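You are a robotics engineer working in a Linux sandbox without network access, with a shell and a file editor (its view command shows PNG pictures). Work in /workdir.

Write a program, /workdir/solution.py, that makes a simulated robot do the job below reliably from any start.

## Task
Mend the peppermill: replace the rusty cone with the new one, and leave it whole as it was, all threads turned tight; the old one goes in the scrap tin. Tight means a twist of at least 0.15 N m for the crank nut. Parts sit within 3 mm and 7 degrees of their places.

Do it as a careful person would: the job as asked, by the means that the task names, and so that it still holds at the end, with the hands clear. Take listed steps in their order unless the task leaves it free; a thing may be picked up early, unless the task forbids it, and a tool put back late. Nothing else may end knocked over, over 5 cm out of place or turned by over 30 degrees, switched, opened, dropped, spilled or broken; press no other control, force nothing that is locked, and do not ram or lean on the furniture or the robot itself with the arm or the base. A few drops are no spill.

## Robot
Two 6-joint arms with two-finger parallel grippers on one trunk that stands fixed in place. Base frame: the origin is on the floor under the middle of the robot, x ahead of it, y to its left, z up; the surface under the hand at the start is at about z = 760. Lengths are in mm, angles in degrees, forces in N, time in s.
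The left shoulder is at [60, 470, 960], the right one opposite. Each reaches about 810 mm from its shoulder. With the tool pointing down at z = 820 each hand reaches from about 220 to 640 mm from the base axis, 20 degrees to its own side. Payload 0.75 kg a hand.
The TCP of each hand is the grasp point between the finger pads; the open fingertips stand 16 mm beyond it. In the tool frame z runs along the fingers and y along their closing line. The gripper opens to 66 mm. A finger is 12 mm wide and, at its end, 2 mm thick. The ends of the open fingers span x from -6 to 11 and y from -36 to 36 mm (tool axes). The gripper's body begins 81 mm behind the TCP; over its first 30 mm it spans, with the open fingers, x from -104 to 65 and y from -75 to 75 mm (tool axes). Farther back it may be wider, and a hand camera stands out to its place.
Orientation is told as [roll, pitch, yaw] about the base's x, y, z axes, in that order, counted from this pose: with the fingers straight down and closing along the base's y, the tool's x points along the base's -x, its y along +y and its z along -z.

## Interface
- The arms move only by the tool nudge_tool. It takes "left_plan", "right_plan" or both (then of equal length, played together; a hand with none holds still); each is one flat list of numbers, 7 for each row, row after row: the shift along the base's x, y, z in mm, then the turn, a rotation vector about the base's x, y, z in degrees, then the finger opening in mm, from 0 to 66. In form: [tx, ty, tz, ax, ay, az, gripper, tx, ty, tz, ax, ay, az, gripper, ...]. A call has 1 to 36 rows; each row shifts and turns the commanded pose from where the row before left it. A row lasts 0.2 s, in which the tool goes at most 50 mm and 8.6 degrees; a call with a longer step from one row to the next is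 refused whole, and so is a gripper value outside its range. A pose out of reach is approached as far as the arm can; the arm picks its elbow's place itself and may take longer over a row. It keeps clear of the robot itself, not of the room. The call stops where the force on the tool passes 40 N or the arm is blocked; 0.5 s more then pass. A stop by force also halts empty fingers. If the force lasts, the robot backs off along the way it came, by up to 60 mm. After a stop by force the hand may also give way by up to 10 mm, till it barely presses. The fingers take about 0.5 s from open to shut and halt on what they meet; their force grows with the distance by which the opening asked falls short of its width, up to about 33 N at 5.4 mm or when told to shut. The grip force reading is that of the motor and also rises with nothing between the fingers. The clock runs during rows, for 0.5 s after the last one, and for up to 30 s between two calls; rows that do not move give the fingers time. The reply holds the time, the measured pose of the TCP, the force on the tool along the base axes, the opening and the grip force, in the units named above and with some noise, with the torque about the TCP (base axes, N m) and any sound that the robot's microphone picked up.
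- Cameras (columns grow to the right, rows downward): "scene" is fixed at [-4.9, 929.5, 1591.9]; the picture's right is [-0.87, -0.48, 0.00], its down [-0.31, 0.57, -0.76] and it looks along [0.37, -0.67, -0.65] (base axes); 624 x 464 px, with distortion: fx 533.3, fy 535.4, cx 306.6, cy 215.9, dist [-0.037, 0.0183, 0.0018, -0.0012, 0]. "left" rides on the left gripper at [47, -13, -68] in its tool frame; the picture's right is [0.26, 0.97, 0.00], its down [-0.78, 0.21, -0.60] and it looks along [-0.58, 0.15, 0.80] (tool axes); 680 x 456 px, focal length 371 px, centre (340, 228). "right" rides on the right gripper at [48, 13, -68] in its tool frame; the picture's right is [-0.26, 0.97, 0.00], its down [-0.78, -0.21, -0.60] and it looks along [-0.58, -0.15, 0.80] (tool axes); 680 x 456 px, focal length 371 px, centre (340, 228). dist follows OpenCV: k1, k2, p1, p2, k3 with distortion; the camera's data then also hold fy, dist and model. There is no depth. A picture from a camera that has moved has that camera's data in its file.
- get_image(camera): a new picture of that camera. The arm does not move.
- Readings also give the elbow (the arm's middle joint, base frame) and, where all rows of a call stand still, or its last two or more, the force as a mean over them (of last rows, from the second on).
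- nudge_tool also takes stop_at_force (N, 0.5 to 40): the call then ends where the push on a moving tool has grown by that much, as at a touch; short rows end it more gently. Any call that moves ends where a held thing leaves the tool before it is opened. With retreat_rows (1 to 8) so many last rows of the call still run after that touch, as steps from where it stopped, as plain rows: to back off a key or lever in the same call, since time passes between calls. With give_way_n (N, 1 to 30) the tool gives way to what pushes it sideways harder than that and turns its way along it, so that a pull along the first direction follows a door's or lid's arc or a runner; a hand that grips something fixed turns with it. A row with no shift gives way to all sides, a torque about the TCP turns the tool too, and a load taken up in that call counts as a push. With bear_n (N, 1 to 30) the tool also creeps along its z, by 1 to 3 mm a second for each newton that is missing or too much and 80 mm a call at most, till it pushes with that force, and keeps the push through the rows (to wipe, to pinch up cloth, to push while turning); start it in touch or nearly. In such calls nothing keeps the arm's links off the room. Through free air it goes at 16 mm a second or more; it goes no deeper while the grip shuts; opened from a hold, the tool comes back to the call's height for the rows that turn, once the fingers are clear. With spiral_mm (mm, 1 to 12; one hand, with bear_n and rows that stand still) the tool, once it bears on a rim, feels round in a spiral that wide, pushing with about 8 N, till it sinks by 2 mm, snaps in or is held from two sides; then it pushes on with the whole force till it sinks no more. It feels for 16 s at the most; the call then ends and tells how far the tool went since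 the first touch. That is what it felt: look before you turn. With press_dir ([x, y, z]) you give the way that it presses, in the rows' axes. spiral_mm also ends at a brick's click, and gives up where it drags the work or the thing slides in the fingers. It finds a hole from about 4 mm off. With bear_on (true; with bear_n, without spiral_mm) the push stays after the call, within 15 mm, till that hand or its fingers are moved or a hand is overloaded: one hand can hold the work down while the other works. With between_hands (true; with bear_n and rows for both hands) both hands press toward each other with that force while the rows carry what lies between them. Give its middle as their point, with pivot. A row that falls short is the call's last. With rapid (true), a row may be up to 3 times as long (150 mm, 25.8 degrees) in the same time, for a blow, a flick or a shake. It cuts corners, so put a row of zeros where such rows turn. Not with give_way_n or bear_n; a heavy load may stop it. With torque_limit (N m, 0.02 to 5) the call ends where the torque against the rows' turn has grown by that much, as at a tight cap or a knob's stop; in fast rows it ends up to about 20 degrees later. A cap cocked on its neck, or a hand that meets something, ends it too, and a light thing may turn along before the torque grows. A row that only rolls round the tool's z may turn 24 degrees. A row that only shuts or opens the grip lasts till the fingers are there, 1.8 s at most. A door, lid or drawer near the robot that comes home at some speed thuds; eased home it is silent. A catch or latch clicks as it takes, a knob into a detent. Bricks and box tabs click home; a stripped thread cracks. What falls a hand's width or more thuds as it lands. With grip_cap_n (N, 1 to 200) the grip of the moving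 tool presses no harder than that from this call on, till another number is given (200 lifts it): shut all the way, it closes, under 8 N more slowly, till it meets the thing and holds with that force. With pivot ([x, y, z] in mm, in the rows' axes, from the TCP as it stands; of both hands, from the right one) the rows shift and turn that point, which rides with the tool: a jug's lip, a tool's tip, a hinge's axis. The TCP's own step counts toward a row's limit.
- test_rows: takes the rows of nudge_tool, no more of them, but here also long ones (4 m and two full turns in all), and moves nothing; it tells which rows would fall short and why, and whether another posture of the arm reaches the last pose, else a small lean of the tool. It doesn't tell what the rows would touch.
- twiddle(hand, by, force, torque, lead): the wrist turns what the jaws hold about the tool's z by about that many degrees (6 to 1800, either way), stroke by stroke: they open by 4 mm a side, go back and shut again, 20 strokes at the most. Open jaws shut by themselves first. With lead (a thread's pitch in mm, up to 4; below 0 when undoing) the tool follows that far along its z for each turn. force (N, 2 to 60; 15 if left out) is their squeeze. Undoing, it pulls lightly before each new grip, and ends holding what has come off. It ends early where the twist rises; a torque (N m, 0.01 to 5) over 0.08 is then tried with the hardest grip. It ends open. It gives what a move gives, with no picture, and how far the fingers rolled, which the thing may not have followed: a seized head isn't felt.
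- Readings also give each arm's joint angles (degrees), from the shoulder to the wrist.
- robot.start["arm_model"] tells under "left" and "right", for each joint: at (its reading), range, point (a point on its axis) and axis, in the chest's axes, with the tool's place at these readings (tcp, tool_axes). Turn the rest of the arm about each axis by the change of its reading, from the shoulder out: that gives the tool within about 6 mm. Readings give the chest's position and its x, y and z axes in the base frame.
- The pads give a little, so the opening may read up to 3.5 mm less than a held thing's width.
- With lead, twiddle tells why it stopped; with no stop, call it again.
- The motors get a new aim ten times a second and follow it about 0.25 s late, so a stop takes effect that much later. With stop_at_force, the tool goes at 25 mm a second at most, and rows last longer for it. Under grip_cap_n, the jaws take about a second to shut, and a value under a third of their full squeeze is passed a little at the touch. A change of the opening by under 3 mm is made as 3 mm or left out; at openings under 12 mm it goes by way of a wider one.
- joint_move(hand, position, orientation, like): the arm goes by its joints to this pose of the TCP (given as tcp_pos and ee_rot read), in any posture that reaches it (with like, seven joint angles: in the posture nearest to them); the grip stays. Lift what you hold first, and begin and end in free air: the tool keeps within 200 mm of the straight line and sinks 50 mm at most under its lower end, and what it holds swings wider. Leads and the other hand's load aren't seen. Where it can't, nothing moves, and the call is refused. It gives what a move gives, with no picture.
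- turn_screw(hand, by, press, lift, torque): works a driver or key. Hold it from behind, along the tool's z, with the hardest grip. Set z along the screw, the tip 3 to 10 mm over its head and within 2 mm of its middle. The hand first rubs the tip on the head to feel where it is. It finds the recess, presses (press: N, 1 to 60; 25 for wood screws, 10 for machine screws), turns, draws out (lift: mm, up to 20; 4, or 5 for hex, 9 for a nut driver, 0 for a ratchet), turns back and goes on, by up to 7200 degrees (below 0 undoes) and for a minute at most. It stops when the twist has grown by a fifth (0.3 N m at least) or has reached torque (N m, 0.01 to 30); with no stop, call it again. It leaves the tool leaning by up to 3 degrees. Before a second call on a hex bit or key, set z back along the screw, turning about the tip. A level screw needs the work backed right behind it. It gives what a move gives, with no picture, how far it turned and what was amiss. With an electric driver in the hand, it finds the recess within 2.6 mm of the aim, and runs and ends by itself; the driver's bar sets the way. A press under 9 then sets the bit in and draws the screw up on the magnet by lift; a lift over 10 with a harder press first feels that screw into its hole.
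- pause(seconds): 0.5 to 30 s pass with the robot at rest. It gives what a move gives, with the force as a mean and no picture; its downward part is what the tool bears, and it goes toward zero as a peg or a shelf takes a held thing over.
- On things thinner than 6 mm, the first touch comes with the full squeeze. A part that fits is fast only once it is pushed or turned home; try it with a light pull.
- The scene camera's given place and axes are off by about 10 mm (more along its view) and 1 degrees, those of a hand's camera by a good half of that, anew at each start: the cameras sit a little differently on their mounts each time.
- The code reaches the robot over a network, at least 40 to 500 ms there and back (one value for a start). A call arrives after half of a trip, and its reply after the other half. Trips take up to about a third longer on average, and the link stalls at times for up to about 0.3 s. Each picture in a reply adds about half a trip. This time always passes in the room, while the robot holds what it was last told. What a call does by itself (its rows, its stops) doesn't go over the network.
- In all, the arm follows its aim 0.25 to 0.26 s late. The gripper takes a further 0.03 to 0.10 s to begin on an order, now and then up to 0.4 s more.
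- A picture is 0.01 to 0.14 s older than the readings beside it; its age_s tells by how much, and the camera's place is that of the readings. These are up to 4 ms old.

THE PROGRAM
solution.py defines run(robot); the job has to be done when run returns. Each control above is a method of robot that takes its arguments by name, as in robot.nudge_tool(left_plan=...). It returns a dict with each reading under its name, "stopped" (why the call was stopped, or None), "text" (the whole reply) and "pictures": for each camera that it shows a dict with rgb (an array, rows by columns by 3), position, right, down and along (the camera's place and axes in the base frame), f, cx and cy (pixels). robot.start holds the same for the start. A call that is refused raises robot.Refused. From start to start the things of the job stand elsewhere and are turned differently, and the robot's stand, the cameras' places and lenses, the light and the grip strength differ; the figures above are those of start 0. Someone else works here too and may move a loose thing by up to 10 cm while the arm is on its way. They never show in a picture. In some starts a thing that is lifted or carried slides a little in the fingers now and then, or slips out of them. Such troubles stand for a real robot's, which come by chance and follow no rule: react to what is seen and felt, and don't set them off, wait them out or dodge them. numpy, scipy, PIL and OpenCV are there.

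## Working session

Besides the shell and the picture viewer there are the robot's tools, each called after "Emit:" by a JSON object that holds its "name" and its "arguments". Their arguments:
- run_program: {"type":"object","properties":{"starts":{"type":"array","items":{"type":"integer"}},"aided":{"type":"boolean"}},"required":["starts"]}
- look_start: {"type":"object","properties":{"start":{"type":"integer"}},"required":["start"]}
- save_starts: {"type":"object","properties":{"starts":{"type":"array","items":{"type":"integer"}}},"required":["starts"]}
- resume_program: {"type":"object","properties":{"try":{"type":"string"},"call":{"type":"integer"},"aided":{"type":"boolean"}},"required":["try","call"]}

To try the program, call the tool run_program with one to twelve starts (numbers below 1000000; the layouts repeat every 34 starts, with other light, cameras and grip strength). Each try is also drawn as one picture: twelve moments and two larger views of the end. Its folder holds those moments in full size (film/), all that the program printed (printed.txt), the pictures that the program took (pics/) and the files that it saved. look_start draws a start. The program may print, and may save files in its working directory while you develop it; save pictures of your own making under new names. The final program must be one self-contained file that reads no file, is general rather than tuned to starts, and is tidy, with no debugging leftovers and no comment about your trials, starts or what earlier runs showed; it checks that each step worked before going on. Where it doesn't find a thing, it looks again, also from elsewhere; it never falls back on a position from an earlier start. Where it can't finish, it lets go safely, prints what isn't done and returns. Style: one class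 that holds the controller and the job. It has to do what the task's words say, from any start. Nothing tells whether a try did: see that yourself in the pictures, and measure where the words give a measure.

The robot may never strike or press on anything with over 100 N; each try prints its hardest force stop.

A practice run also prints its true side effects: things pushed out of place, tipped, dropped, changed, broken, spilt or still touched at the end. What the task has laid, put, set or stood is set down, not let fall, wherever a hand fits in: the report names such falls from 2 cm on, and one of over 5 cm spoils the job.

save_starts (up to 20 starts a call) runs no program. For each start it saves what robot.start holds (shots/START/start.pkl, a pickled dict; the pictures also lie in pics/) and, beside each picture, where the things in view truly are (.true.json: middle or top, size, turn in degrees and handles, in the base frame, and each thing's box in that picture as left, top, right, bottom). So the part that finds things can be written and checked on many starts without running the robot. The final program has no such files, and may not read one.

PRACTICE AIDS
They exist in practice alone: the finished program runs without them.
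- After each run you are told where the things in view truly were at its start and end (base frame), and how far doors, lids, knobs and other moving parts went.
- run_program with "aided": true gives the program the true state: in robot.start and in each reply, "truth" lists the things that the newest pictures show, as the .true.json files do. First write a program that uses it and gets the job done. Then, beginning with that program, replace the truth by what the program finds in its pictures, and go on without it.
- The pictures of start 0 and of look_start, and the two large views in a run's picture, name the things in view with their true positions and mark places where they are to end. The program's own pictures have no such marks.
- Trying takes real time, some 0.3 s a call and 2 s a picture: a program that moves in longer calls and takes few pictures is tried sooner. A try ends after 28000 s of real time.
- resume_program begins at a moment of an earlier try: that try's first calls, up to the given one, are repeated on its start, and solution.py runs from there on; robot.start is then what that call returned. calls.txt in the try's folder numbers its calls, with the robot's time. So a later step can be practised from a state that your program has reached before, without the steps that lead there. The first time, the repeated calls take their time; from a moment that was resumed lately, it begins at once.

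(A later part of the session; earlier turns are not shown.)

```bash
cd /workdir; mkdir -p tools v; cat > tools/truth.py <<'E'
import json,pickle,numpy as np
for s in range(34):
    t=json.load(open(f'shots/{s}/pics/000_scene.true.json'))
    d=pickle.load(open(f'shots/{s}/start.pkl','rb'))
    print('==',s,'L',d['left_tcp_pos'],'R',d['right_tcp_pos'],'cam',d['pictures']['scene']['position'], 'sh',d['arm_model']['left']['point'][1],d['chest position'])
    for x in t['things']:
        if x['name'] in('scrap',):continue
        print('   ',x['name'],x.get('centre'),x.get('size'),x.get('yaw'),x.get('foot_top_z'),x.get('box'))
E
python3 tools/truth.py
```

```text
== 0 L [300.9, 742.0, 1058.0] R [273.5, -93.3, 1066.2] cam [  -4.9  929.5 1591.9] sh [60.0, 470.0, 0.0] [-0.0, -0.0, 959.9]
    peppermill [426.0, 93.0, 851.0] [114.0, 126.0, 183.0] -118.0 [760.0, 943.0] [286, 186, 341, 204]
    new cone [420.0, 365.0, 789.0] [34.0, 34.0, 38.0] -161.0 [770.0, 808.0] [250, 286, 266, 309]
    brass hopper [431.0, 90.0, 868.0] [60.0, 60.0, 60.0] -118.0 [838.0, 898.0] [305, 179, 333, 200]
    hopper lid [431.0, 90.0, 906.0] [62.0, 62.0, 28.0] -118.0 [892.0, 920.0] [305, 168, 333, 185]
    mill crank [415.0, 60.0, 938.0] [87.0, 22.0, 35.0] -118.0 [920.0, 955.0] [313, 144, 349, 172]
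    crank nut [431.0, 90.0, 940.0] [24.0, 24.0, 20.0] -118.0 [930.0, 950.0] [314, 156, 325, 168]
    scrap tin [457.0, -158.0, 772.0] [110.0, 90.0, 25.0] -125.0 [760.0, 785.0] [328, 148, 378, 180]
    tea towel [500.0, 909.0, 761.0] None None None [16, 390, 152, 466]
== 1 L [307.2, 175.4, 1066.7] R [273.9, -92.6, 1112.9] cam [ 199.9  667.2 1491.5] sh [60.0, 470.0, 0.0] [0.3, 0.0, 959.8]
    peppermill [404.0, 128.0, 851.0] [114.0, 126.0, 183.0] -84.0 [760.0, 943.0] [230, 255, 321, 356]
    new cone [467.0, 307.0, 789.0] [34.0, 34.0, 38.0] 153.0 [770.0, 808.0] [177, 381, 204, 414]
    brass hopper [410.0, 128.0, 868.0] [60.0, 60.0, 60.0] -84.0 [838.0, 898.0] [254, 264, 297, 301]
    hopper lid [410.0, 128.0, 906.0] [62.0, 62.0, 28.0] -84.0 [892.0, 920.0] [253, 243, 297, 275]
    mill crank [413.0, 95.0, 938.0] [87.0, 22.0, 35.0] -84.0 [920.0, 955.0] [266, 195, 294, 253]
    crank nut [410.0, 128.0, 940.0] [24.0, 24.0, 20.0] -84.0 [930.0, 950.0] [266, 227, 284, 247]
    spares board [445.0, 308.0, 771.0] [100.0, 100.0, 22.0] -115.0 [760.0, 782.0] [154, 364, 257, 462]
    scrap tin [465.0, -164.0, 772.0] [110.0, 90.0, 25.0] -102.0 [760.0, 785.0] [271, 169, 317, 220]
== 2 L [310.2, 170.6, 1096.1] R [274.6, -90.8, 1065.8] cam [ 225.1  698.6 1491.8] sh [60.0, 470.0, 0.0] [-0.1, -0.1, 960.0]
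    peppermill [469.0, 76.0, 851.0] [114.0, 126.0, 183.0] -99.0 [760.0, 943.0] [241, 227, 326, 307]
    new cone [538.0, 358.0, 789.0] [34.0, 34.0, 38.0] -33.0 [770.0, 808.0] [164, 372, 188, 403]
    brass hopper [475.0, 75.0, 868.0] [60.0, 60.0, 60.0] -99.0 [838.0, 898.0] [265, 223, 301, 255]
    hopper lid [475.0, 75.0, 906.0] [62.0, 62.0, 28.0] -99.0 [892.0, 920.0] [265, 207, 301, 232]
    mill crank [469.0, 42.0, 938.0] [87.0, 22.0, 35.0] -99.0 [920.0, 955.0] [274, 169, 308, 214]
    crank nut [475.0, 75.0, 940.0] [24.0, 24.0, 20.0] -99.0 [930.0, 950.0] [274, 192, 290, 209]
    scrap tin [507.0, -222.0, 772.0] [110.0, 90.0, 25.0] -91.0 [760.0, 785.0] [294, 155, 342, 196]
    spares board [518.0, 311.0, 771.0] [100.0, 100.0, 22.0] -72.0 [760.0, 782.0] [164, 343, 239, 404]
== 3 L [270.2, 105.3, 1115.1] R [278.2, -77.3, 1089.1] cam [ 206.4  785.  1396.8] sh [60.0, 470.0, 0.0] [-0.1, -0.0, 959.8]
    peppermill [359.0, 61.0, 851.0] [114.0, 126.0, 183.0] -65.0 [760.0, 943.0] [317, 210, 397, 290]
    new cone [350.0, 351.0, 789.0] [34.0, 34.0, 38.0] -43.0 [770.0, 808.0] [297, 373, 323, 409]
    brass hopper [365.0, 64.0, 868.0] [60.0, 60.0, 60.0] -65.0 [838.0, 898.0] [340, 201, 378, 240]
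    hopper lid [365.0, 64.0, 906.0] [62.0, 62.0, 28.0] -65.0 [892.0, 920.0] [340, 187, 379, 211]
    mill crank [379.0, 34.0, 938.0] [87.0, 22.0, 35.0] -65.0 [920.0, 955.0] [346, 145, 368, 191]
    crank nut [365.0, 64.0, 940.0] [24.0, 24.0, 20.0] -65.0 [930.0, 950.0] [353, 169, 368, 185]
    scrap tin [416.0, -183.0, 772.0] [110.0, 90.0, 25.0] -79.0 [760.0, 785.0] [337, 163, 384, 202]
    spares board [400.0, 316.0, 771.0] [100.0, 100.0, 22.0] -84.0 [760.0, 782.0] [238, 337, 325, 409]
== 4 L [308.1, 174.9, 1097.6] R [271.9, -97.6, 1065.7] cam [  97.9  561.6 1442.4] sh [60.0, 470.0, 0.0] [0.1, 0.0, 960.0]
    peppermill [454.0, 97.0, 851.0] [114.0, 126.0, 183.0] -77.0 [760.0, 943.0] [233, 264, 330, 360]
    new cone [419.0, 223.0, 774.0] [34.0, 34.0, 38.0] 125.0 [746.0, 802.0] [237, 370, 269, 398]
    brass hopper [460.0, 98.0, 868.0] [60.0, 60.0, 60.0] -77.0 [838.0, 898.0] [260, 262, 302, 302]
    hopper lid [460.0, 98.0, 906.0] [62.0, 62.0, 28.0] -77.0 [892.0, 920.0] [259, 243, 302, 274]
    mill crank [467.0, 66.0, 938.0] [87.0, 22.0, 35.0] -77.0 [920.0, 955.0] [271, 198, 304, 253]
    crank nut [460.0, 98.0, 940.0] [24.0, 24.0, 20.0] -77.0 [930.0, 950.0] [271, 226, 288, 247]
    spares board [501.0, 281.0, 771.0] [100.0, 100.0, 22.0] -76.0 [760.0, 782.0] [132, 353, 230, 435]
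    scrap tin [533.0, -218.0, 772.0] [110.0, 90.0, 25.0] -87.0 [760.0, 785.0] [320, 177, 370, 225]
== 5 L [262.8, 121.1, 1086.9] R [280.3, -70.6, 1097.3] cam [  43.3  668.4 1480.3] sh [60.0, 470.0, 0.0] [-0.1, -0.0, 960.0]
    peppermill [389.0, 73.0, 851.0] [114.0, 126.0, 183.0] -91.0 [760.0, 943.0] [251, 227, 333, 305]
    new cone [366.0, 365.0, 774.0] [34.0, 34.0, 38.0] -82.0 [749.0, 799.0] [193, 380, 224, 409]
    brass hopper [395.0, 73.0, 868.0] [60.0, 60.0, 60.0] -91.0 [838.0, 898.0] [275, 223, 310, 254]
    hopper lid [395.0, 73.0, 906.0] [62.0, 62.0, 28.0] -91.0 [892.0, 920.0] [275, 208, 310, 231]
    mill crank [395.0, 39.0, 938.0] [87.0, 22.0, 35.0] -91.0 [920.0, 955.0] [285, 172, 319, 214]
    crank nut [395.0, 73.0, 940.0] [24.0, 24.0, 20.0] -91.0 [930.0, 950.0] [286, 193, 300, 209]
    scrap tin [465.0, -162.0, 772.0] [110.0, 90.0, 25.0] -102.0 [760.0, 785.0] [290, 174, 337, 217]
    spares board [458.0, 363.0, 771.0] [100.0, 100.0, 22.0] -80.0 [760.0, 782.0] [119, 337, 208, 410]
== 6 L [316.0, 161.2, 1098.6] R [265.9, -113.2, 1066.0] cam [  88.9  862.5 1737.2] sh [60.0, 470.0, 0.0] [0.2, 0.0, 959.8]
    peppermill [331.0, 85.0, 851.0] [114.0, 126.0, 183.0] -96.0 [760.0, 943.0] [260, 213, 333, 287]
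    new cone [305.0, 269.0, 774.0] [34.0, 34.0, 38.0] 41.0 [749.0, 799.0] [271, 320, 295, 342]
    brass hopper [337.0, 84.0, 868.0] [60.0, 60.0, 60.0] -96.0 [838.0, 898.0] [281, 218, 313, 244]
    hopper lid [337.0, 84.0, 906.0] [62.0, 62.0, 28.0] -96.0 [892.0, 920.0] [280, 201, 313, 225]
    mill crank [334.0, 51.0, 938.0] [87.0, 22.0, 35.0] -96.0 [920.0, 955.0] [289, 167, 315, 209]
    crank nut [337.0, 84.0, 940.0] [24.0, 24.0, 20.0] -96.0 [930.0, 950.0] [290, 191, 303, 205]
    scrap tin [395.0, -211.0, 772.0] [110.0, 90.0, 25.0] -101.0 [760.0, 785.0] [285, 137, 332, 180]
    spares board [398.0, 279.0, 771.0] [100.0, 100.0, 22.0] -93.0 [760.0, 782.0] [200, 298, 270, 358]
    peppermill leaflet [664.0, 57.0, 893.0] [420.0, 193.0, 265.0] -93.0 [760.0, 1025.0] [44, 58, 239, 303]
== 7 L [310.4, 171.2, 1120.3] R [274.0, -90.9, 1065.7] cam [  46.7  530.4 1610.9] sh [60.0, 470.0, 0.0] [-0.1, -0.1, 960.0]
    peppermill [393.0, 119.0, 851.0] [114.0, 126.0, 183.0] -63.0 [760.0, 943.0] [258, 212, 314, 296]
    new cone [361.0, 359.0, 789.0] [34.0, 34.0, 38.0] 61.0 [770.0, 808.0] [206, 371, 230, 398]
    brass hopper [398.0, 122.0, 868.0] [60.0, 60.0, 60.0] -63.0 [838.0, 898.0] [279, 228, 314, 258]
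    hopper lid [398.0, 122.0, 906.0] [62.0, 62.0, 28.0] -63.0 [892.0, 920.0] [277, 205, 312, 238]
    mill crank [413.0, 92.0, 938.0] [87.0, 22.0, 35.0] -63.0 [920.0, 955.0] [289, 172, 307, 218]
    crank nut [398.0, 122.0, 940.0] [24.0, 24.0, 20.0] -63.0 [930.0, 950.0] [289, 196, 306, 214]
    scrap tin [427.0, -130.0, 772.0] [110.0, 90.0, 25.0] -70.0 [760.0, 785.0] [366, 143, 400, 198]
    spares board [390.0, 378.0, 771.0] [100.0, 100.0, 22.0] -68.0 [760.0, 782.0] [152, 347, 240, 428]
    peppermill leaflet [669.0, 170.0, 893.0] [420.0, 193.0, 265.0] -89.0 [760.0, 1025.0] [-8, 21, 278, 320]
== 8 L [298.2, 192.3, 1119.3] R [274.8, -89.9, 1065.2] cam [ 189.7  688.  1389.5] sh [60.0, 470.0, 0.0] [0.1, 0.0, 960.1]
    peppermill [451.0, 99.0, 851.0] [114.0, 126.0, 183.0] -114.0 [760.0, 943.0] [244, 267, 349, 364]
    new cone [501.0, 260.0, 789.0] [34.0, 34.0, 38.0] 127.0 [770.0, 808.0] [201, 364, 228, 400]
    brass hopper [456.0, 97.0, 868.0] [60.0, 60.0, 60.0] -114.0 [838.0, 898.0] [274, 258, 318, 298]
    hopper lid [456.0, 97.0, 906.0] [62.0, 62.0, 28.0] -114.0 [892.0, 920.0] [273, 240, 318, 267]
    mill crank [443.0, 66.0, 938.0] [87.0, 22.0, 35.0] -114.0 [920.0, 955.0] [286, 198, 338, 246]
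    crank nut [456.0, 97.0, 940.0] [24.0, 24.0, 20.0] -114.0 [930.0, 950.0] [287, 219, 304, 239]
    scrap tin [517.0, -203.0, 772.0] [110.0, 90.0, 25.0] -90.0 [760.0, 785.0] [302, 189, 363, 234]
    spares board [466.0, 271.0, 771.0] [100.0, 100.0, 22.0] -78.0 [760.0, 782.0] [184, 371, 280, 448]
== 9 L [317.0, 157.6, 1066.1] R [280.9, -66.2, 1065.2] cam [ 219.3 -586.6 1510.1] sh [60.0, 470.0, 0.0] [-0.1, -0.1, 959.9]
    peppermill [426.0, 128.0, 851.0] [114.0, 126.0, 183.0] -113.0 [760.0, 943.0] [270, 191, 335, 261]
    new cone [405.0, 375.0, 785.0] [34.0, 34.0, 38.0] 58.0 [757.0, 813.0] [260, 151, 273, 171]
    brass hopper [432.0, 126.0, 868.0] [60.0, 60.0, 60.0] -113.0 [838.0, 898.0] [288, 190, 321, 220]
    hopper lid [432.0, 126.0, 906.0] [62.0, 62.0, 28.0] -113.0 [892.0, 920.0] [288, 176, 321, 198]
    mill crank [419.0, 95.0, 938.0] [87.0, 22.0, 35.0] -113.0 [920.0, 955.0] [294, 175, 311, 204]
    crank nut [432.0, 126.0, 940.0] [24.0, 24.0, 20.0] -113.0 [930.0, 950.0] [298, 162, 312, 177]
    spares board [458.0, 333.0, 771.0] [100.0, 100.0, 22.0] -61.0 [760.0, 782.0] [260, 155, 320, 191]
    scrap tin [470.0, -204.0, 772.0] [110.0, 90.0, 25.0] -81.0 [760.0, 785.0] [348, 332, 430, 412]
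== 10 L [417.1, 327.1, 1066.4] R [286.8, -27.6, 1064.8] cam [ 144.6  739.1 1378.7] sh [60.0, 470.0, 0.0] [0.1, 0.1, 960.1]
    peppermill [430.0, 145.0, 851.0] [114.0, 126.0, 183.0] -100.0 [760.0, 943.0] [278, 210, 390, 313]
    new cone [395.0, 318.0, 789.0] [34.0, 34.0, 38.0] -71.0 [770.0, 808.0] [286, 338, 314, 377]
    brass hopper [436.0, 144.0, 868.0] [60.0, 60.0, 60.0] -100.0 [838.0, 898.0] [312, 198, 359, 244]
    hopper lid [436.0, 144.0, 906.0] [62.0, 62.0, 28.0] -100.0 [892.0, 920.0] [312, 181, 360, 209]
    mill crank [430.0, 111.0, 938.0] [87.0, 22.0, 35.0] -100.0 [920.0, 955.0] [325, 134, 375, 186]
    crank nut [436.0, 144.0, 940.0] [24.0, 24.0, 20.0] -100.0 [930.0, 950.0] [327, 158, 346, 179]
    spares board [373.0, 363.0, 771.0] [100.0, 100.0, 22.0] -84.0 [760.0, 782.0] [240, 357, 353, 456]
    scrap tin [419.0, -100.0, 772.0] [110.0, 90.0, 25.0] -114.0 [760.0, 785.0] [368, 157, 447, 212]
    peppermill leaflet [654.0, 110.0, 893.0] [420.0, 193.0, 265.0] -94.0 [760.0, 1025.0] [51, 33, 332, 324]
    nutcracker lever [792.0, 503.0, 960.0] None None None None
== 11 L [355.0, 276.6, 1067.4] R [283.1, -52.4, 1064.9] cam [ 239.5 -456.8 1581.5] sh [60.0, 470.0, 0.0] [0.2, -0.0, 960.0]
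    peppermill [424.0, 123.0, 851.0] [114.0, 126.0, 183.0] -70.0 [760.0, 943.0] [263, 198, 351, 282]
    new cone [466.0, 423.0, 784.0] [34.0, 34.0, 38.0] -118.0 [757.0, 812.0] [273, 113, 285, 134]
    brass hopper [430.0, 126.0, 868.0] [60.0, 60.0, 60.0] -70.0 [838.0, 898.0] [287, 198, 324, 230]
    hopper lid [430.0, 126.0, 906.0] [62.0, 62.0, 28.0] -70.0 [892.0, 920.0] [287, 179, 326, 208]
    mill crank [442.0, 94.0, 938.0] [87.0, 22.0, 35.0] -70.0 [920.0, 955.0] [297, 178, 341, 214]
    crank nut [430.0, 126.0, 940.0] [24.0, 24.0, 20.0] -70.0 [930.0, 950.0] [299, 168, 314, 185]
    spares board [490.0, 364.0, 771.0] [100.0, 100.0, 22.0] -67.0 [760.0, 782.0] [278, 157, 304, 173]
    scrap tin [484.0, -143.0, 772.0] [110.0, 90.0, 25.0] -109.0 [760.0, 785.0] [361, 332, 427, 408]
== 12 L [352.6, 288.2, 1089.9] R [283.5, -52.1, 1065.2] cam [ 231.8  761.4 1459.9] sh [60.0, 470.0, 0.0] [0.1, -0.1, 960.1]
    peppermill [377.0, 153.0, 851.0] [114.0, 126.0, 183.0] -105.0 [760.0, 943.0] [251, 228, 355, 331]
    new cone [513.0, 365.0, 785.0] [34.0, 34.0, 38.0] 120.0 [756.0, 814.0] [148, 370, 183, 407]
    brass hopper [383.0, 151.0, 868.0] [60.0, 60.0, 60.0] -105.0 [838.0, 898.0] [281, 226, 326, 267]
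    hopper lid [383.0, 151.0, 906.0] [62.0, 62.0, 28.0] -105.0 [892.0, 920.0] [280, 206, 327, 237]
    mill crank [375.0, 119.0, 938.0] [87.0, 22.0, 35.0] -105.0 [920.0, 955.0] [293, 157, 334, 215]
    crank nut [383.0, 151.0, 940.0] [24.0, 24.0, 20.0] -105.0 [930.0, 950.0] [294, 188, 312, 208]
    scrap tin [427.0, -114.0, 772.0] [110.0, 90.0, 25.0] -74.0 [760.0, 785.0] [287, 149, 341, 197]
    spares board [461.0, 414.0, 771.0] [100.0, 100.0, 22.0] -103.0 [760.0, 782.0] [132, 390, 248, 467]
== 13 L [357.8, 216.3, 1066.2] R [277.1, -78.4, 1065.3] cam [  90.5  678.1 1513.4] sh [60.0, 470.0, 0.0] [-0.0, 0.1, 960.0]
    peppermill [398.0, 151.0, 851.0] [114.0, 126.0, 183.0] -104.0 [760.0, 943.0] [247, 216, 352, 313]
    new cone [418.0, 362.0, 789.0] [34.0, 34.0, 38.0] 66.0 [770.0, 808.0] [198, 349, 224, 382]
    brass hopper [404.0, 150.0, 868.0] [60.0, 60.0, 60.0] -104.0 [838.0, 898.0] [278, 213, 321, 251]
    hopper lid [404.0, 150.0, 906.0] [62.0, 62.0, 28.0] -104.0 [892.0, 920.0] [277, 192, 322, 225]
    mill crank [396.0, 118.0, 938.0] [87.0, 22.0, 35.0] -104.0 [920.0, 955.0] [289, 151, 341, 203]
    crank nut [404.0, 150.0, 940.0] [24.0, 24.0, 20.0] -104.0 [930.0, 950.0] [291, 177, 308, 197]
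    scrap tin [485.0, -133.0, 772.0] [110.0, 90.0, 25.0] -66.0 [760.0, 785.0] [312, 121, 364, 170]
    spares board [437.0, 419.0, 771.0] [100.0, 100.0, 22.0] -73.0 [760.0, 782.0] [122, 358, 222, 445]
    peppermill leaflet [710.0, 156.0, 893.0] [420.0, 193.0, 265.0] -93.0 [760.0, 1025.0] [-33, -2, 260, 315]
== 14 L [354.4, 222.2, 1067.0] R [284.9, -41.1, 1065.2] cam [  98.7  -79.3 1772.7] sh [60.0, 470.0, 0.0] [0.0, -0.0, 960.1]
    peppermill [425.0, 154.0, 851.0] [114.0, 126.0, 183.0] -79.0 [760.0, 943.0] [228, 130, 310, 215]
    new cone [378.0, 397.0, 789.0] [34.0, 34.0, 38.0] 1.0 [770.0, 808.0] [129, 136, 149, 158]
    brass hopper [431.0, 156.0, 868.0] [60.0, 60.0, 60.0] -79.0 [838.0, 898.0] [249, 154, 287, 181]
    hopper lid [431.0, 156.0, 906.0] [62.0, 62.0, 28.0] -79.0 [892.0, 920.0] [246, 133, 286, 169]
    mill crank [438.0, 123.0, 938.0] [87.0, 22.0, 35.0] -79.0 [920.0, 955.0] [258, 138, 314, 159]
    crank nut [431.0, 156.0, 940.0] [24.0, 24.0, 20.0] -79.0 [930.0, 950.0] [257, 130, 273, 149]
    spares board [374.0, 354.0, 771.0] [100.0, 100.0, 22.0] -110.0 [760.0, 782.0] [121, 134, 199, 199]
    scrap tin [422.0, -172.0, 772.0] [110.0, 90.0, 25.0] -61.0 [760.0, 785.0] [408, 238, 475, 293]
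    peppermill leaflet [664.0, 131.0, 893.0] [420.0, 193.0, 265.0] -87.0 [760.0, 1025.0] [219, -34, 494, 170]
== 15 L [269.0, 108.8, 1066.5] R [279.2, -73.2, 1065.6] cam [-178.2 1155.6 2056.3] sh [60.0, 470.0, 0.0] [-0.1, -0.0, 960.1]
    peppermill [387.0, 68.0, 851.0] [114.0, 126.0, 183.0] -117.0 [760.0, 943.0] [259, 208, 314, 261]
    new cone [355.0, 406.0, 789.0] [34.0, 34.0, 38.0] 167.0 [770.0, 808.0] [232, 321, 246, 338]
    brass hopper [392.0, 65.0, 868.0] [60.0, 60.0, 60.0] -117.0 [838.0, 898.0] [274, 208, 296, 227]
    hopper lid [392.0, 65.0, 906.0] [62.0, 62.0, 28.0] -117.0 [892.0, 920.0] [273, 198, 297, 212]
    mill crank [377.0, 35.0, 938.0] [87.0, 22.0, 35.0] -117.0 [920.0, 955.0] [280, 177, 308, 202]
    crank nut [392.0, 65.0, 940.0] [24.0, 24.0, 20.0] -117.0 [930.0, 950.0] [280, 189, 289, 199]
< truncated lines 149-173 >
....0, 62.0, 28.0] -64.0 [892.0, 920.0] [280, 215, 314, 242]
    mill crank [484.0, 80.0, 938.0] [87.0, 22.0, 35.0] -64.0 [920.0, 955.0] [291, 177, 309, 226]
    crank nut [469.0, 110.0, 940.0] [24.0, 24.0, 20.0] -64.0 [930.0, 950.0] [290, 206, 304, 222]
    scrap tin [525.0, -166.0, 772.0] [110.0, 90.0, 25.0] -62.0 [760.0, 785.0] [328, 149, 372, 193]
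== 19 L [308.2, 174.8, 1108.5] R [268.5, -106.8, 1108.6] cam [ 229.2  603.1 1514. ] sh [60.0, 470.0, 0.0] [-0.1, 0.1, 960.1]
    peppermill [399.0, 107.0, 851.0] [114.0, 126.0, 183.0] -86.0 [760.0, 943.0] [251, 241, 341, 339]
    new cone [447.0, 270.0, 784.0] [34.0, 34.0, 38.0] -116.0 [758.0, 811.0] [221, 364, 246, 399]
    brass hopper [405.0, 107.0, 868.0] [60.0, 60.0, 60.0] -86.0 [838.0, 898.0] [274, 251, 316, 287]
    hopper lid [405.0, 107.0, 906.0] [62.0, 62.0, 28.0] -86.0 [892.0, 920.0] [273, 230, 317, 263]
    mill crank [407.0, 74.0, 938.0] [87.0, 22.0, 35.0] -86.0 [920.0, 955.0] [286, 183, 312, 242]
    crank nut [405.0, 107.0, 940.0] [24.0, 24.0, 20.0] -86.0 [930.0, 950.0] [286, 217, 303, 238]
    scrap tin [415.0, -207.0, 772.0] [110.0, 90.0, 25.0] -93.0 [760.0, 785.0] [309, 144, 361, 192]
    spares board [453.0, 333.0, 771.0] [100.0, 100.0, 22.0] -94.0 [760.0, 782.0] [165, 382, 264, 467]
== 20 L [298.8, 190.3, 1134.7] R [273.5, -92.4, 1066.3] cam [ 248.   582.3 1578.5] sh [60.0, 470.0, 0.0] [-0.1, 0.1, 960.0]
    peppermill [457.0, 103.0, 851.0] [114.0, 126.0, 183.0] -96.0 [760.0, 943.0] [257, 248, 349, 339]
    new cone [505.0, 305.0, 789.0] [34.0, 34.0, 38.0] 21.0 [770.0, 808.0] [213, 378, 238, 406]
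    brass hopper [463.0, 102.0, 868.0] [60.0, 60.0, 60.0] -96.0 [838.0, 898.0] [284, 255, 323, 287]
    hopper lid [463.0, 102.0, 906.0] [62.0, 62.0, 28.0] -96.0 [892.0, 920.0] [283, 233, 324, 266]
    mill crank [459.0, 69.0, 938.0] [87.0, 22.0, 35.0] -96.0 [920.0, 955.0] [294, 191, 331, 247]
    crank nut [463.0, 102.0, 940.0] [24.0, 24.0, 20.0] -96.0 [930.0, 950.0] [294, 223, 311, 242]
    scrap tin [483.0, -207.0, 772.0] [110.0, 90.0, 25.0] -94.0 [760.0, 785.0] [324, 144, 383, 197]
    spares board [456.0, 304.0, 771.0] [100.0, 100.0, 22.0] -92.0 [760.0, 782.0] [210, 365, 301, 454]
== 21 L [305.3, 179.6, 1066.7] R [283.1, -53.5, 1065.2] cam [ 205.2 -606.9 1436.3] sh [60.0, 470.0, 0.0] [-0.1, 0.1, 960.0]
    peppermill [374.0, 103.0, 851.0] [114.0, 126.0, 183.0] -100.0 [760.0, 943.0] [282, 209, 355, 282]
    new cone [426.0, 274.0, 789.0] [34.0, 34.0, 38.0] -4.0 [770.0, 808.0] None
    brass hopper [380.0, 102.0, 868.0] [60.0, 60.0, 60.0] -100.0 [838.0, 898.0] [303, 203, 339, 237]
    hopper lid [380.0, 102.0, 906.0] [62.0, 62.0, 28.0] -100.0 [892.0, 920.0] [302, 189, 339, 212]
    mill crank [374.0, 69.0, 938.0] [87.0, 22.0, 35.0] -100.0 [920.0, 955.0] [314, 186, 330, 217]
    crank nut [380.0, 102.0, 940.0] [24.0, 24.0, 20.0] -100.0 [930.0, 950.0] [314, 172, 328, 189]
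    scrap tin [417.0, -150.0, 772.0] [110.0, 90.0, 25.0] -78.0 [760.0, 785.0] [342, 324, 427, 404]
    spares board [444.0, 322.0, 771.0] [100.0, 100.0, 22.0] -72.0 [760.0, 782.0] [294, 169, 356, 199]
== 22 L [304.5, 182.0, 1066.6] R [270.6, -101.3, 1114.5] cam [ 169.7  884.6 1208.8] sh [60.0, 470.0, 0.0] [0.1, 0.1, 959.9]
    peppermill [365.0, 98.0, 851.0] [114.0, 126.0, 183.0] -110.0 [760.0, 943.0] [260, 244, 359, 328]
    new cone [356.0, 372.0, 784.0] [34.0, 34.0, 38.0] -57.0 [756.0, 813.0] [240, 383, 275, 423]
    brass hopper [371.0, 96.0, 868.0] [60.0, 60.0, 60.0] -110.0 [838.0, 898.0] [291, 223, 332, 265]
    hopper lid [371.0, 96.0, 906.0] [62.0, 62.0, 28.0] -110.0 [892.0, 920.0] [291, 207, 332, 228]
    mill crank [359.0, 65.0, 938.0] [87.0, 22.0, 35.0] -110.0 [920.0, 955.0] [302, 173, 343, 210]
    crank nut [371.0, 96.0, 940.0] [24.0, 24.0, 20.0] -110.0 [930.0, 950.0] [304, 187, 320, 203]
    spares board [417.0, 353.0, 771.0] [100.0, 100.0, 22.0] -98.0 [760.0, 782.0] [160, 359, 273, 435]
    scrap tin [430.0, -157.0, 772.0] [110.0, 90.0, 25.0] -93.0 [760.0, 785.0] [285, 219, 342, 247]
    peppermill leaflet [665.0, 195.0, 893.0] [420.0, 193.0, 265.0] -90.0 [760.0, 1025.0] [-32, 109, 221, 402]
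== 23 L [316.4, 159.8, 1066.4] R [277.8, -80.0, 1091.8] cam [ 260.9  790.  1183.2] sh [60.0, 470.0, 0.0] [0.1, -0.1, 960.0]
    peppermill [441.0, 116.0, 851.0] [114.0, 126.0, 183.0] -101.0 [760.0, 943.0] [244, 292, 347, 388]
    new cone [474.0, 272.0, 789.0] [34.0, 34.0, 38.0] 54.0 [770.0, 808.0] [227, 386, 256, 428]
    brass hopper [447.0, 115.0, 868.0] [60.0, 60.0, 60.0] -101.0 [838.0, 898.0] [273, 274, 317, 319]
    hopper lid [447.0, 115.0, 906.0] [62.0, 62.0, 28.0] -101.0 [892.0, 920.0] [273, 256, 318, 280]
    mill crank [441.0, 82.0, 938.0] [87.0, 22.0, 35.0] -101.0 [920.0, 955.0] [286, 217, 321, 259]
    crank nut [447.0, 115.0, 940.0] [24.0, 24.0, 20.0] -101.0 [930.0, 950.0] [286, 234, 304, 252]
    spares board [447.0, 321.0, 771.0] [100.0, 100.0, 22.0] -101.0 [760.0, 782.0] [187, 419, 310, 467]
    scrap tin [452.0, -211.0, 772.0] [110.0, 90.0, 25.0] -59.0 [760.0, 785.0] [307, 251, 364, 285]
    peppermill leaflet [709.0, 101.0, 893.0] [420.0, 193.0, 265.0] -92.0 [760.0, 1025.0] [-27, 146, 245, 431]
== 24 L [331.1, 256.2, 1067.2] R [283.0, -52.6, 1065.2] cam [  35.7 1085.3 1534.7] sh [60.0, 470.0, 0.0] [-0.1, -0.3, 960.3]
    peppermill [402.0, 136.0, 851.0] [114.0, 126.0, 183.0] -75.0 [760.0, 943.0] [308, 226, 375, 295]
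    new cone [430.0, 375.0, 784.0] [34.0, 34.0, 38.0] 124.0 [757.0, 812.0] [266, 322, 285, 349]
    brass hopper [408.0, 138.0, 868.0] [60.0, 60.0, 60.0] -75.0 [838.0, 898.0] [327, 220, 357, 251]
    hopper lid [408.0, 138.0, 906.0] [62.0, 62.0, 28.0] -75.0 [892.0, 920.0] [327, 209, 358, 226]
    mill crank [416.0, 105.0, 938.0] [87.0, 22.0, 35.0] -75.0 [920.0, 955.0] [337, 177, 350, 211]
    crank nut [408.0, 138.0, 940.0] [24.0, 24.0, 20.0] -75.0 [930.0, 950.0] [336, 193, 349, 207]
    scrap tin [426.0, -102.0, 772.0] [110.0, 90.0, 25.0] -119.0 [760.0, 785.0] [348, 195, 401, 231]
    spares board [418.0, 443.0, 771.0] [100.0, 100.0, 22.0] -101.0 [760.0, 782.0] [223, 340, 306, 403]
    peppermill leaflet [706.0, 158.0, 893.0] [420.0, 193.0, 265.0] -91.0 [760.0, 1025.0] [108, 95, 294, 313]
== 25 L [275.1, 92.6, 1065.9] R [308.2, -174.0, 1067.0] cam [ 137.3  850.9 1268.2] sh [60.0, 470.0, 0.0] [-0.0, 0.0, 960.0]
    peppermill [349.0, 38.0, 851.0] [114.0, 126.0, 183.0] -123.0 [760.0, 943.0] [260, 247, 345, 319]
    new cone [346.0, 362.0, 789.0] [34.0, 34.0, 38.0] -97.0 [770.0, 808.0] [228, 387, 254, 424]
    brass hopper [354.0, 35.0, 868.0] [60.0, 60.0, 60.0] -123.0 [838.0, 898.0] [287, 231, 321, 266]
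    hopper lid [354.0, 35.0, 906.0] [62.0, 62.0, 28.0] -123.0 [892.0, 920.0] [287, 218, 321, 236]
    mill crank [336.0, 6.0, 938.0] [87.0, 22.0, 35.0] -123.0 [920.0, 955.0] [296, 190, 338, 220]
    crank nut [354.0, 35.0, 940.0] [24.0, 24.0, 20.0] -123.0 [930.0, 950.0] [298, 200, 311, 214]
    scrap tin [427.0, -166.0, 772.0] [110.0, 90.0, 25.0] -104.0 [760.0, 785.0] [266, 226, 322, 253]
    spares board [379.0, 373.0, 771.0] [100.0, 100.0, 22.0] -97.0 [760.0, 782.0] [161, 383, 266, 462]
    peppermill leaflet [666.0, 79.0, 893.0] [420.0, 193.0, 265.0] -92.0 [760.0, 1025.0] [8, 123, 232, 357]
== 26 L [409.7, 312.3, 1067.0] R [279.7, -71.4, 1065.6] cam [  35.  1025.5 1648.2] sh [60.0, 470.0, 0.0] [-0.1, -0.1, 960.1]
    peppermill [421.0, 119.0, 851.0] [114.0, 126.0, 183.0] -82.0 [760.0, 943.0] [253, 225, 320, 294]
    new cone [364.0, 385.0, 789.0] [34.0, 34.0, 38.0] 139.0 [770.0, 808.0] [254, 352, 273, 379]
    brass hopper [427.0, 119.0, 868.0] [60.0, 60.0, 60.0] -82.0 [838.0, 898.0] [271, 223, 301, 252]
    hopper lid [427.0, 119.0, 906.0] [62.0, 62.0, 28.0] -82.0 [892.0, 920.0] [270, 211, 301, 230]
    mill crank [432.0, 86.0, 938.0] [87.0, 22.0, 35.0] -82.0 [920.0, 955.0] [280, 177, 299, 215]
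    crank nut [427.0, 119.0, 940.0] [24.0, 24.0, 20.0] -82.0 [930.0, 950.0] [280, 198, 292, 211]
    spares board [387.0, 411.0, 771.0] [100.0, 100.0, 22.0] -66.0 [760.0, 782.0] [215, 356, 274, 406]
    scrap tin [421.0, -131.0, 772.0] [110.0, 90.0, 25.0] -67.0 [760.0, 785.0] [309, 186, 349, 220]
    peppermill leaflet [660.0, 141.0, 893.0] [420.0, 193.0, 265.0] -90.0 [760.0, 1025.0] [81, 100, 264, 331]
== 27 L [328.6, 259.3, 1067.4] R [284.1, -49.6, 1065.2] cam [ 149.  -638.7 1402.6] sh [60.0, 470.0, 0.0] [0.2, 0.1, 960.2]
    peppermill [424.0, 138.0, 851.0] [114.0, 126.0, 183.0] -58.0 [760.0, 943.0] [243, 234, 327, 308]
    new cone [446.0, 341.0, 784.0] [34.0, 34.0, 38.0] 82.0 [759.0, 810.0] [253, 208, 268, 229]
    brass hopper [429.0, 141.0, 868.0] [60.0, 60.0, 60.0] -58.0 [838.0, 898.0] [267, 223, 301, 256]
    hopper lid [429.0, 141.0, 906.0] [62.0, 62.0, 28.0] -58.0 [892.0, 920.0] [267, 210, 302, 229]
    mill crank [447.0, 112.0, 938.0] [87.0, 22.0, 35.0] -58.0 [920.0, 955.0] [276, 201, 322, 224]
    crank nut [429.0, 141.0, 940.0] [24.0, 24.0, 20.0] -58.0 [930.0, 950.0] [277, 192, 291, 207]
    spares board [516.0, 356.0, 771.0] [100.0, 100.0, 22.0] -106.0 [760.0, 782.0] [266, 202, 314, 229]
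    scrap tin [535.0, -190.0, 772.0] [110.0, 90.0, 25.0] -74.0 [760.0, 785.0] [383, 350, 475, 429]
== 28 L [307.5, 176.6, 1113.0] R [275.6, -85.7, 1065.8] cam [-496.8  632.1 2193.1] sh [60.0, 470.0, 0.0] [0.0, 0.1, 960.0]
    peppermill [333.0, 54.0, 851.0] [114.0, 126.0, 183.0] -79.0 [760.0, 943.0] [273, 253, 329, 306]
    new cone [372.0, 345.0, 789.0] [34.0, 34.0, 38.0] 80.0 [770.0, 808.0] None
    brass hopper [339.0, 55.0, 868.0] [60.0, 60.0, 60.0] -79.0 [838.0, 898.0] [289, 254, 312, 274]
    hopper lid [339.0, 55.0, 906.0] [62.0, 62.0, 28.0] -79.0 [892.0, 920.0] [289, 243, 313, 261]
    mill crank [345.0, 22.0, 938.0] [87.0, 22.0, 35.0] -79.0 [920.0, 955.0] [295, 221, 322, 250]
    crank nut [339.0, 55.0, 940.0] [24.0, 24.0, 20.0] -79.0 [930.0, 950.0] [296, 237, 306, 247]
    scrap tin [363.0, -154.0, 772.0] [110.0, 90.0, 25.0] -97.0 [760.0, 785.0] [332, 221, 377, 258]
    spares board [389.0, 318.0, 771.0] [100.0, 100.0, 22.0] -66.0 [760.0, 782.0] None
    peppermill leaflet [628.0, 202.0, 893.0] [420.0, 193.0, 265.0] -79.0 [760.0, 1025.0] [114, 129, 276, 303]
== 29 L [307.8, 174.9, 1107.0] R [268.7, -106.9, 1066.3] cam [   4.3  760.8 1228.5] sh [60.0, 470.0, 0.0] [-0.1, -0.2, 960.1]
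    peppermill [429.0, 79.0, 851.0] [114.0, 126.0, 183.0] -89.0 [760.0, 943.0] [215, 225, 317, 311]
    new cone [371.0, 341.0, 789.0] [34.0, 34.0, 38.0] 5.0 [770.0, 808.0] [179, 360, 210, 404]
    brass hopper [435.0, 79.0, 868.0] [60.0, 60.0, 60.0] -89.0 [838.0, 898.0] [245, 204, 287, 247]
    hopper lid [435.0, 79.0, 906.0] [62.0, 62.0, 28.0] -89.0 [892.0, 920.0] [244, 188, 287, 210]
    mill crank [436.0, 46.0, 938.0] [87.0, 22.0, 35.0] -89.0 [920.0, 955.0] [255, 150, 294, 191]
    crank nut [435.0, 79.0, 940.0] [24.0, 24.0, 20.0] -89.0 [930.0, 950.0] [256, 167, 273, 184]
    scrap tin [390.0, -160.0, 772.0] [110.0, 90.0, 25.0] -81.0 [760.0, 785.0] [328, 207, 388, 247]
    spares board [417.0, 379.0, 771.0] [100.0, 100.0, 22.0] -93.0 [760.0, 782.0] [75, 363, 199, 452]
    peppermill leaflet [654.0, 136.0, 893.0] [420.0, 193.0, 265.0] -96.0 [760.0, 1025.0] [-32, 80, 248, 354]
== 30 L [266.0, 115.6, 1103.2] R [269.0, -105.3, 1066.1] cam [-123.2 -443.9 1403. ] sh [60.0, 470.0, 0.0] [0.0, 0.1, 959.9]
    peppermill [430.0, 69.0, 851.0] [114.0, 126.0, 183.0] -77.0 [760.0, 943.0] [268, 194, 367, 286]
    new cone [398.0, 378.0, 789.0] [34.0, 34.0, 38.0] 80.0 [770.0, 808.0] [168, 164, 188, 190]
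    brass hopper [436.0, 71.0, 868.0] [60.0, 60.0, 60.0] -77.0 [838.0, 898.0] [297, 184, 339, 224]
    hopper lid [436.0, 71.0, 906.0] [62.0, 62.0, 28.0] -77.0 [892.0, 920.0] [296, 170, 340, 192]
    mill crank [443.0, 38.0, 938.0] [87.0, 22.0, 35.0] -77.0 [920.0, 955.0] [314, 156, 358, 181]
    crank nut [436.0, 71.0, 940.0] [24.0, 24.0, 20.0] -77.0 [930.0, 950.0] [314, 147, 327, 165]
    scrap tin [374.0, -161.0, 772.0] [110.0, 90.0, 25.0] -80.0 [760.0, 785.0] [366, 306, 467, 390]
    spares board [363.0, 353.0, 771.0] [100.0, 100.0, 22.0] -74.0 [760.0, 782.0] [131, 177, 211, 226]
== 31 L [362.9, 263.5, 1066.8] R [274.9, -88.9, 1095.3] cam [ 172.1  711.6 1467.8] sh [60.0, 470.0, 0.0] [-0.0, 0.1, 960.0]
    peppermill [396.0, 112.0, 851.0] [114.0, 126.0, 183.0] -98.0 [760.0, 943.0] [251, 251, 338, 334]
    new cone [448.0, 359.0, 789.0] [34.0, 34.0, 38.0] 14.0 [770.0, 808.0] [194, 390, 220, 422]
    brass hopper [402.0, 112.0, 868.0] [60.0, 60.0, 60.0] -98.0 [838.0, 898.0] [277, 246, 314, 281]
    hopper lid [402.0, 112.0, 906.0] [62.0, 62.0, 28.0] -98.0 [892.0, 920.0] [280, 229, 314, 255]
    mill crank [397.0, 78.0, 938.0] [87.0, 22.0, 35.0] -98.0 [920.0, 955.0] [286, 189, 320, 237]
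    crank nut [402.0, 112.0, 940.0] [24.0, 24.0, 20.0] -98.0 [930.0, 950.0] [287, 216, 302, 232]
    spares board [451.0, 308.0, 771.0] [100.0, 100.0, 22.0] -121.0 [760.0, 782.0] [176, 344, 267, 428]
    scrap tin [422.0, -185.0, 772.0] [110.0, 90.0, 25.0] -85.0 [760.0, 785.0] [314, 176, 357, 218]
    peppermill leaflet [713.0, 96.0, 893.0] [420.0, 193.0, 265.0] -89.0 [760.0, 1025.0] [-6, 78, 232, 354]
== 32 L [314.7, 162.4, 1094.6] R [271.0, -100.1, 1065.7] cam [ 111.8  659.4 1555.6] sh [60.0, 470.0, 0.0] [-0.1, -0.0, 960.0]
    peppermill [437.0, 92.0, 851.0] [114.0, 126.0, 183.0] -85.0 [760.0, 943.0] [290, 226, 380, 317]
    new cone [489.0, 405.0, 789.0] [34.0, 34.0, 38.0] 10.0 [770.0, 808.0] [178, 380, 203, 411]
    brass hopper [443.0, 93.0, 868.0] [60.0, 60.0, 60.0] -85.0 [838.0, 898.0] [318, 230, 356, 263]
    hopper lid [443.0, 93.0, 906.0] [62.0, 62.0, 28.0] -85.0 [892.0, 920.0] [318, 212, 357, 240]
    mill crank [446.0, 59.0, 938.0] [87.0, 22.0, 35.0] -85.0 [920.0, 955.0] [330, 171, 366, 221]
    crank nut [443.0, 93.0, 940.0] [24.0, 24.0, 20.0] -85.0 [930.0, 950.0] [331, 198, 347, 216]
    scrap tin [496.0, -163.0, 772.0] [110.0, 90.0, 25.0] -97.0 [760.0, 785.0] [350, 171, 399, 210]
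    spares board [462.0, 420.0, 771.0] [100.0, 100.0, 22.0] -104.0 [760.0, 782.0] [149, 374, 247, 467]
== 33 L [392.0, 296.9, 1066.9] R [286.7, -28.5, 1065.1] cam [  88.5  778.2 1404.5] sh [60.0, 470.0, 0.0] [-0.0, 0.0, 960.1]
    peppermill [431.0, 163.0, 851.0] [114.0, 126.0, 183.0] -102.0 [760.0, 943.0] [259, 224, 360, 316]
    new cone [352.0, 401.0, 789.0] [34.0, 34.0, 38.0] -108.0 [770.0, 808.0] [262, 385, 290, 423]
    brass hopper [436.0, 161.0, 868.0] [60.0, 60.0, 60.0] -102.0 [838.0, 898.0] [288, 213, 329, 253]
    hopper lid [436.0, 161.0, 906.0] [62.0, 62.0, 28.0] -102.0 [892.0, 920.0] [287, 196, 330, 222]
    mill crank [429.0, 129.0, 938.0] [87.0, 22.0, 35.0] -102.0 [920.0, 955.0] [299, 155, 346, 201]
    crank nut [436.0, 161.0, 940.0] [24.0, 24.0, 20.0] -102.0 [930.0, 950.0] [300, 177, 317, 195]
    spares board [395.0, 357.0, 771.0] [100.0, 100.0, 22.0] -96.0 [760.0, 782.0] [213, 335, 318, 417]
    scrap tin [378.0, -157.0, 772.0] [110.0, 90.0, 25.0] -94.0 [760.0, 785.0] [384, 162, 448, 209]
    peppermill leaflet [660.0, 139.0, 893.0] [420.0, 193.0, 265.0] -88.0 [760.0, 1025.0] [52, 48, 304, 329]
```

```bash
cd /workdir; cat > tools/mont.py <<'E'
import cv2,sys,numpy as np
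def mont(files,cols,out,scale=1,labels=None):
    ims=[cv2.imread(f) if isinstance(f,str) else f for f in files]
    ims=[cv2.resize(i,None,fx=scale,fy=scale,interpolation=cv2.INTER_AREA if scale<1 else cv2.INTER_CUBIC) for i in ims]
    h=max(i.shape[0] for i in ims);w=max(i.shape[1] for i in ims)
    rows=(len(ims)+cols-1)//cols
    M=np.zeros((rows*h,cols*w,3),np.uint8)
    for k,i in enumerate(ims):
        r,c=divmod(k,cols);M[r*h:r*h+i.shape[0],c*w:c*w+i.shape[1]]=i
        l=labels[k] if labels else (files[k][-28:] if isinstance(files[k],str) else str(k))
        cv2.putText(M,str(l),(c*w+4,r*h+14),0,0.45,(0,0,0),3);cv2.putText(M,str(l),(c*w+4,r*h+14),0,0.45,(0,255,255),1)
    cv2.imwrite(out,M)
if __name__=='__main__':
    mont(sys.argv[4:],int(sys.argv[2]),sys.argv[1],float(sys.argv[3]))
E
python3 tools/mont.py v/a.png 3 1 $(for s in 0 1 2 3 4 5 6 7 8; do echo shots/$s/pics/000_scene.png; done)
```

```text
(no output)
```

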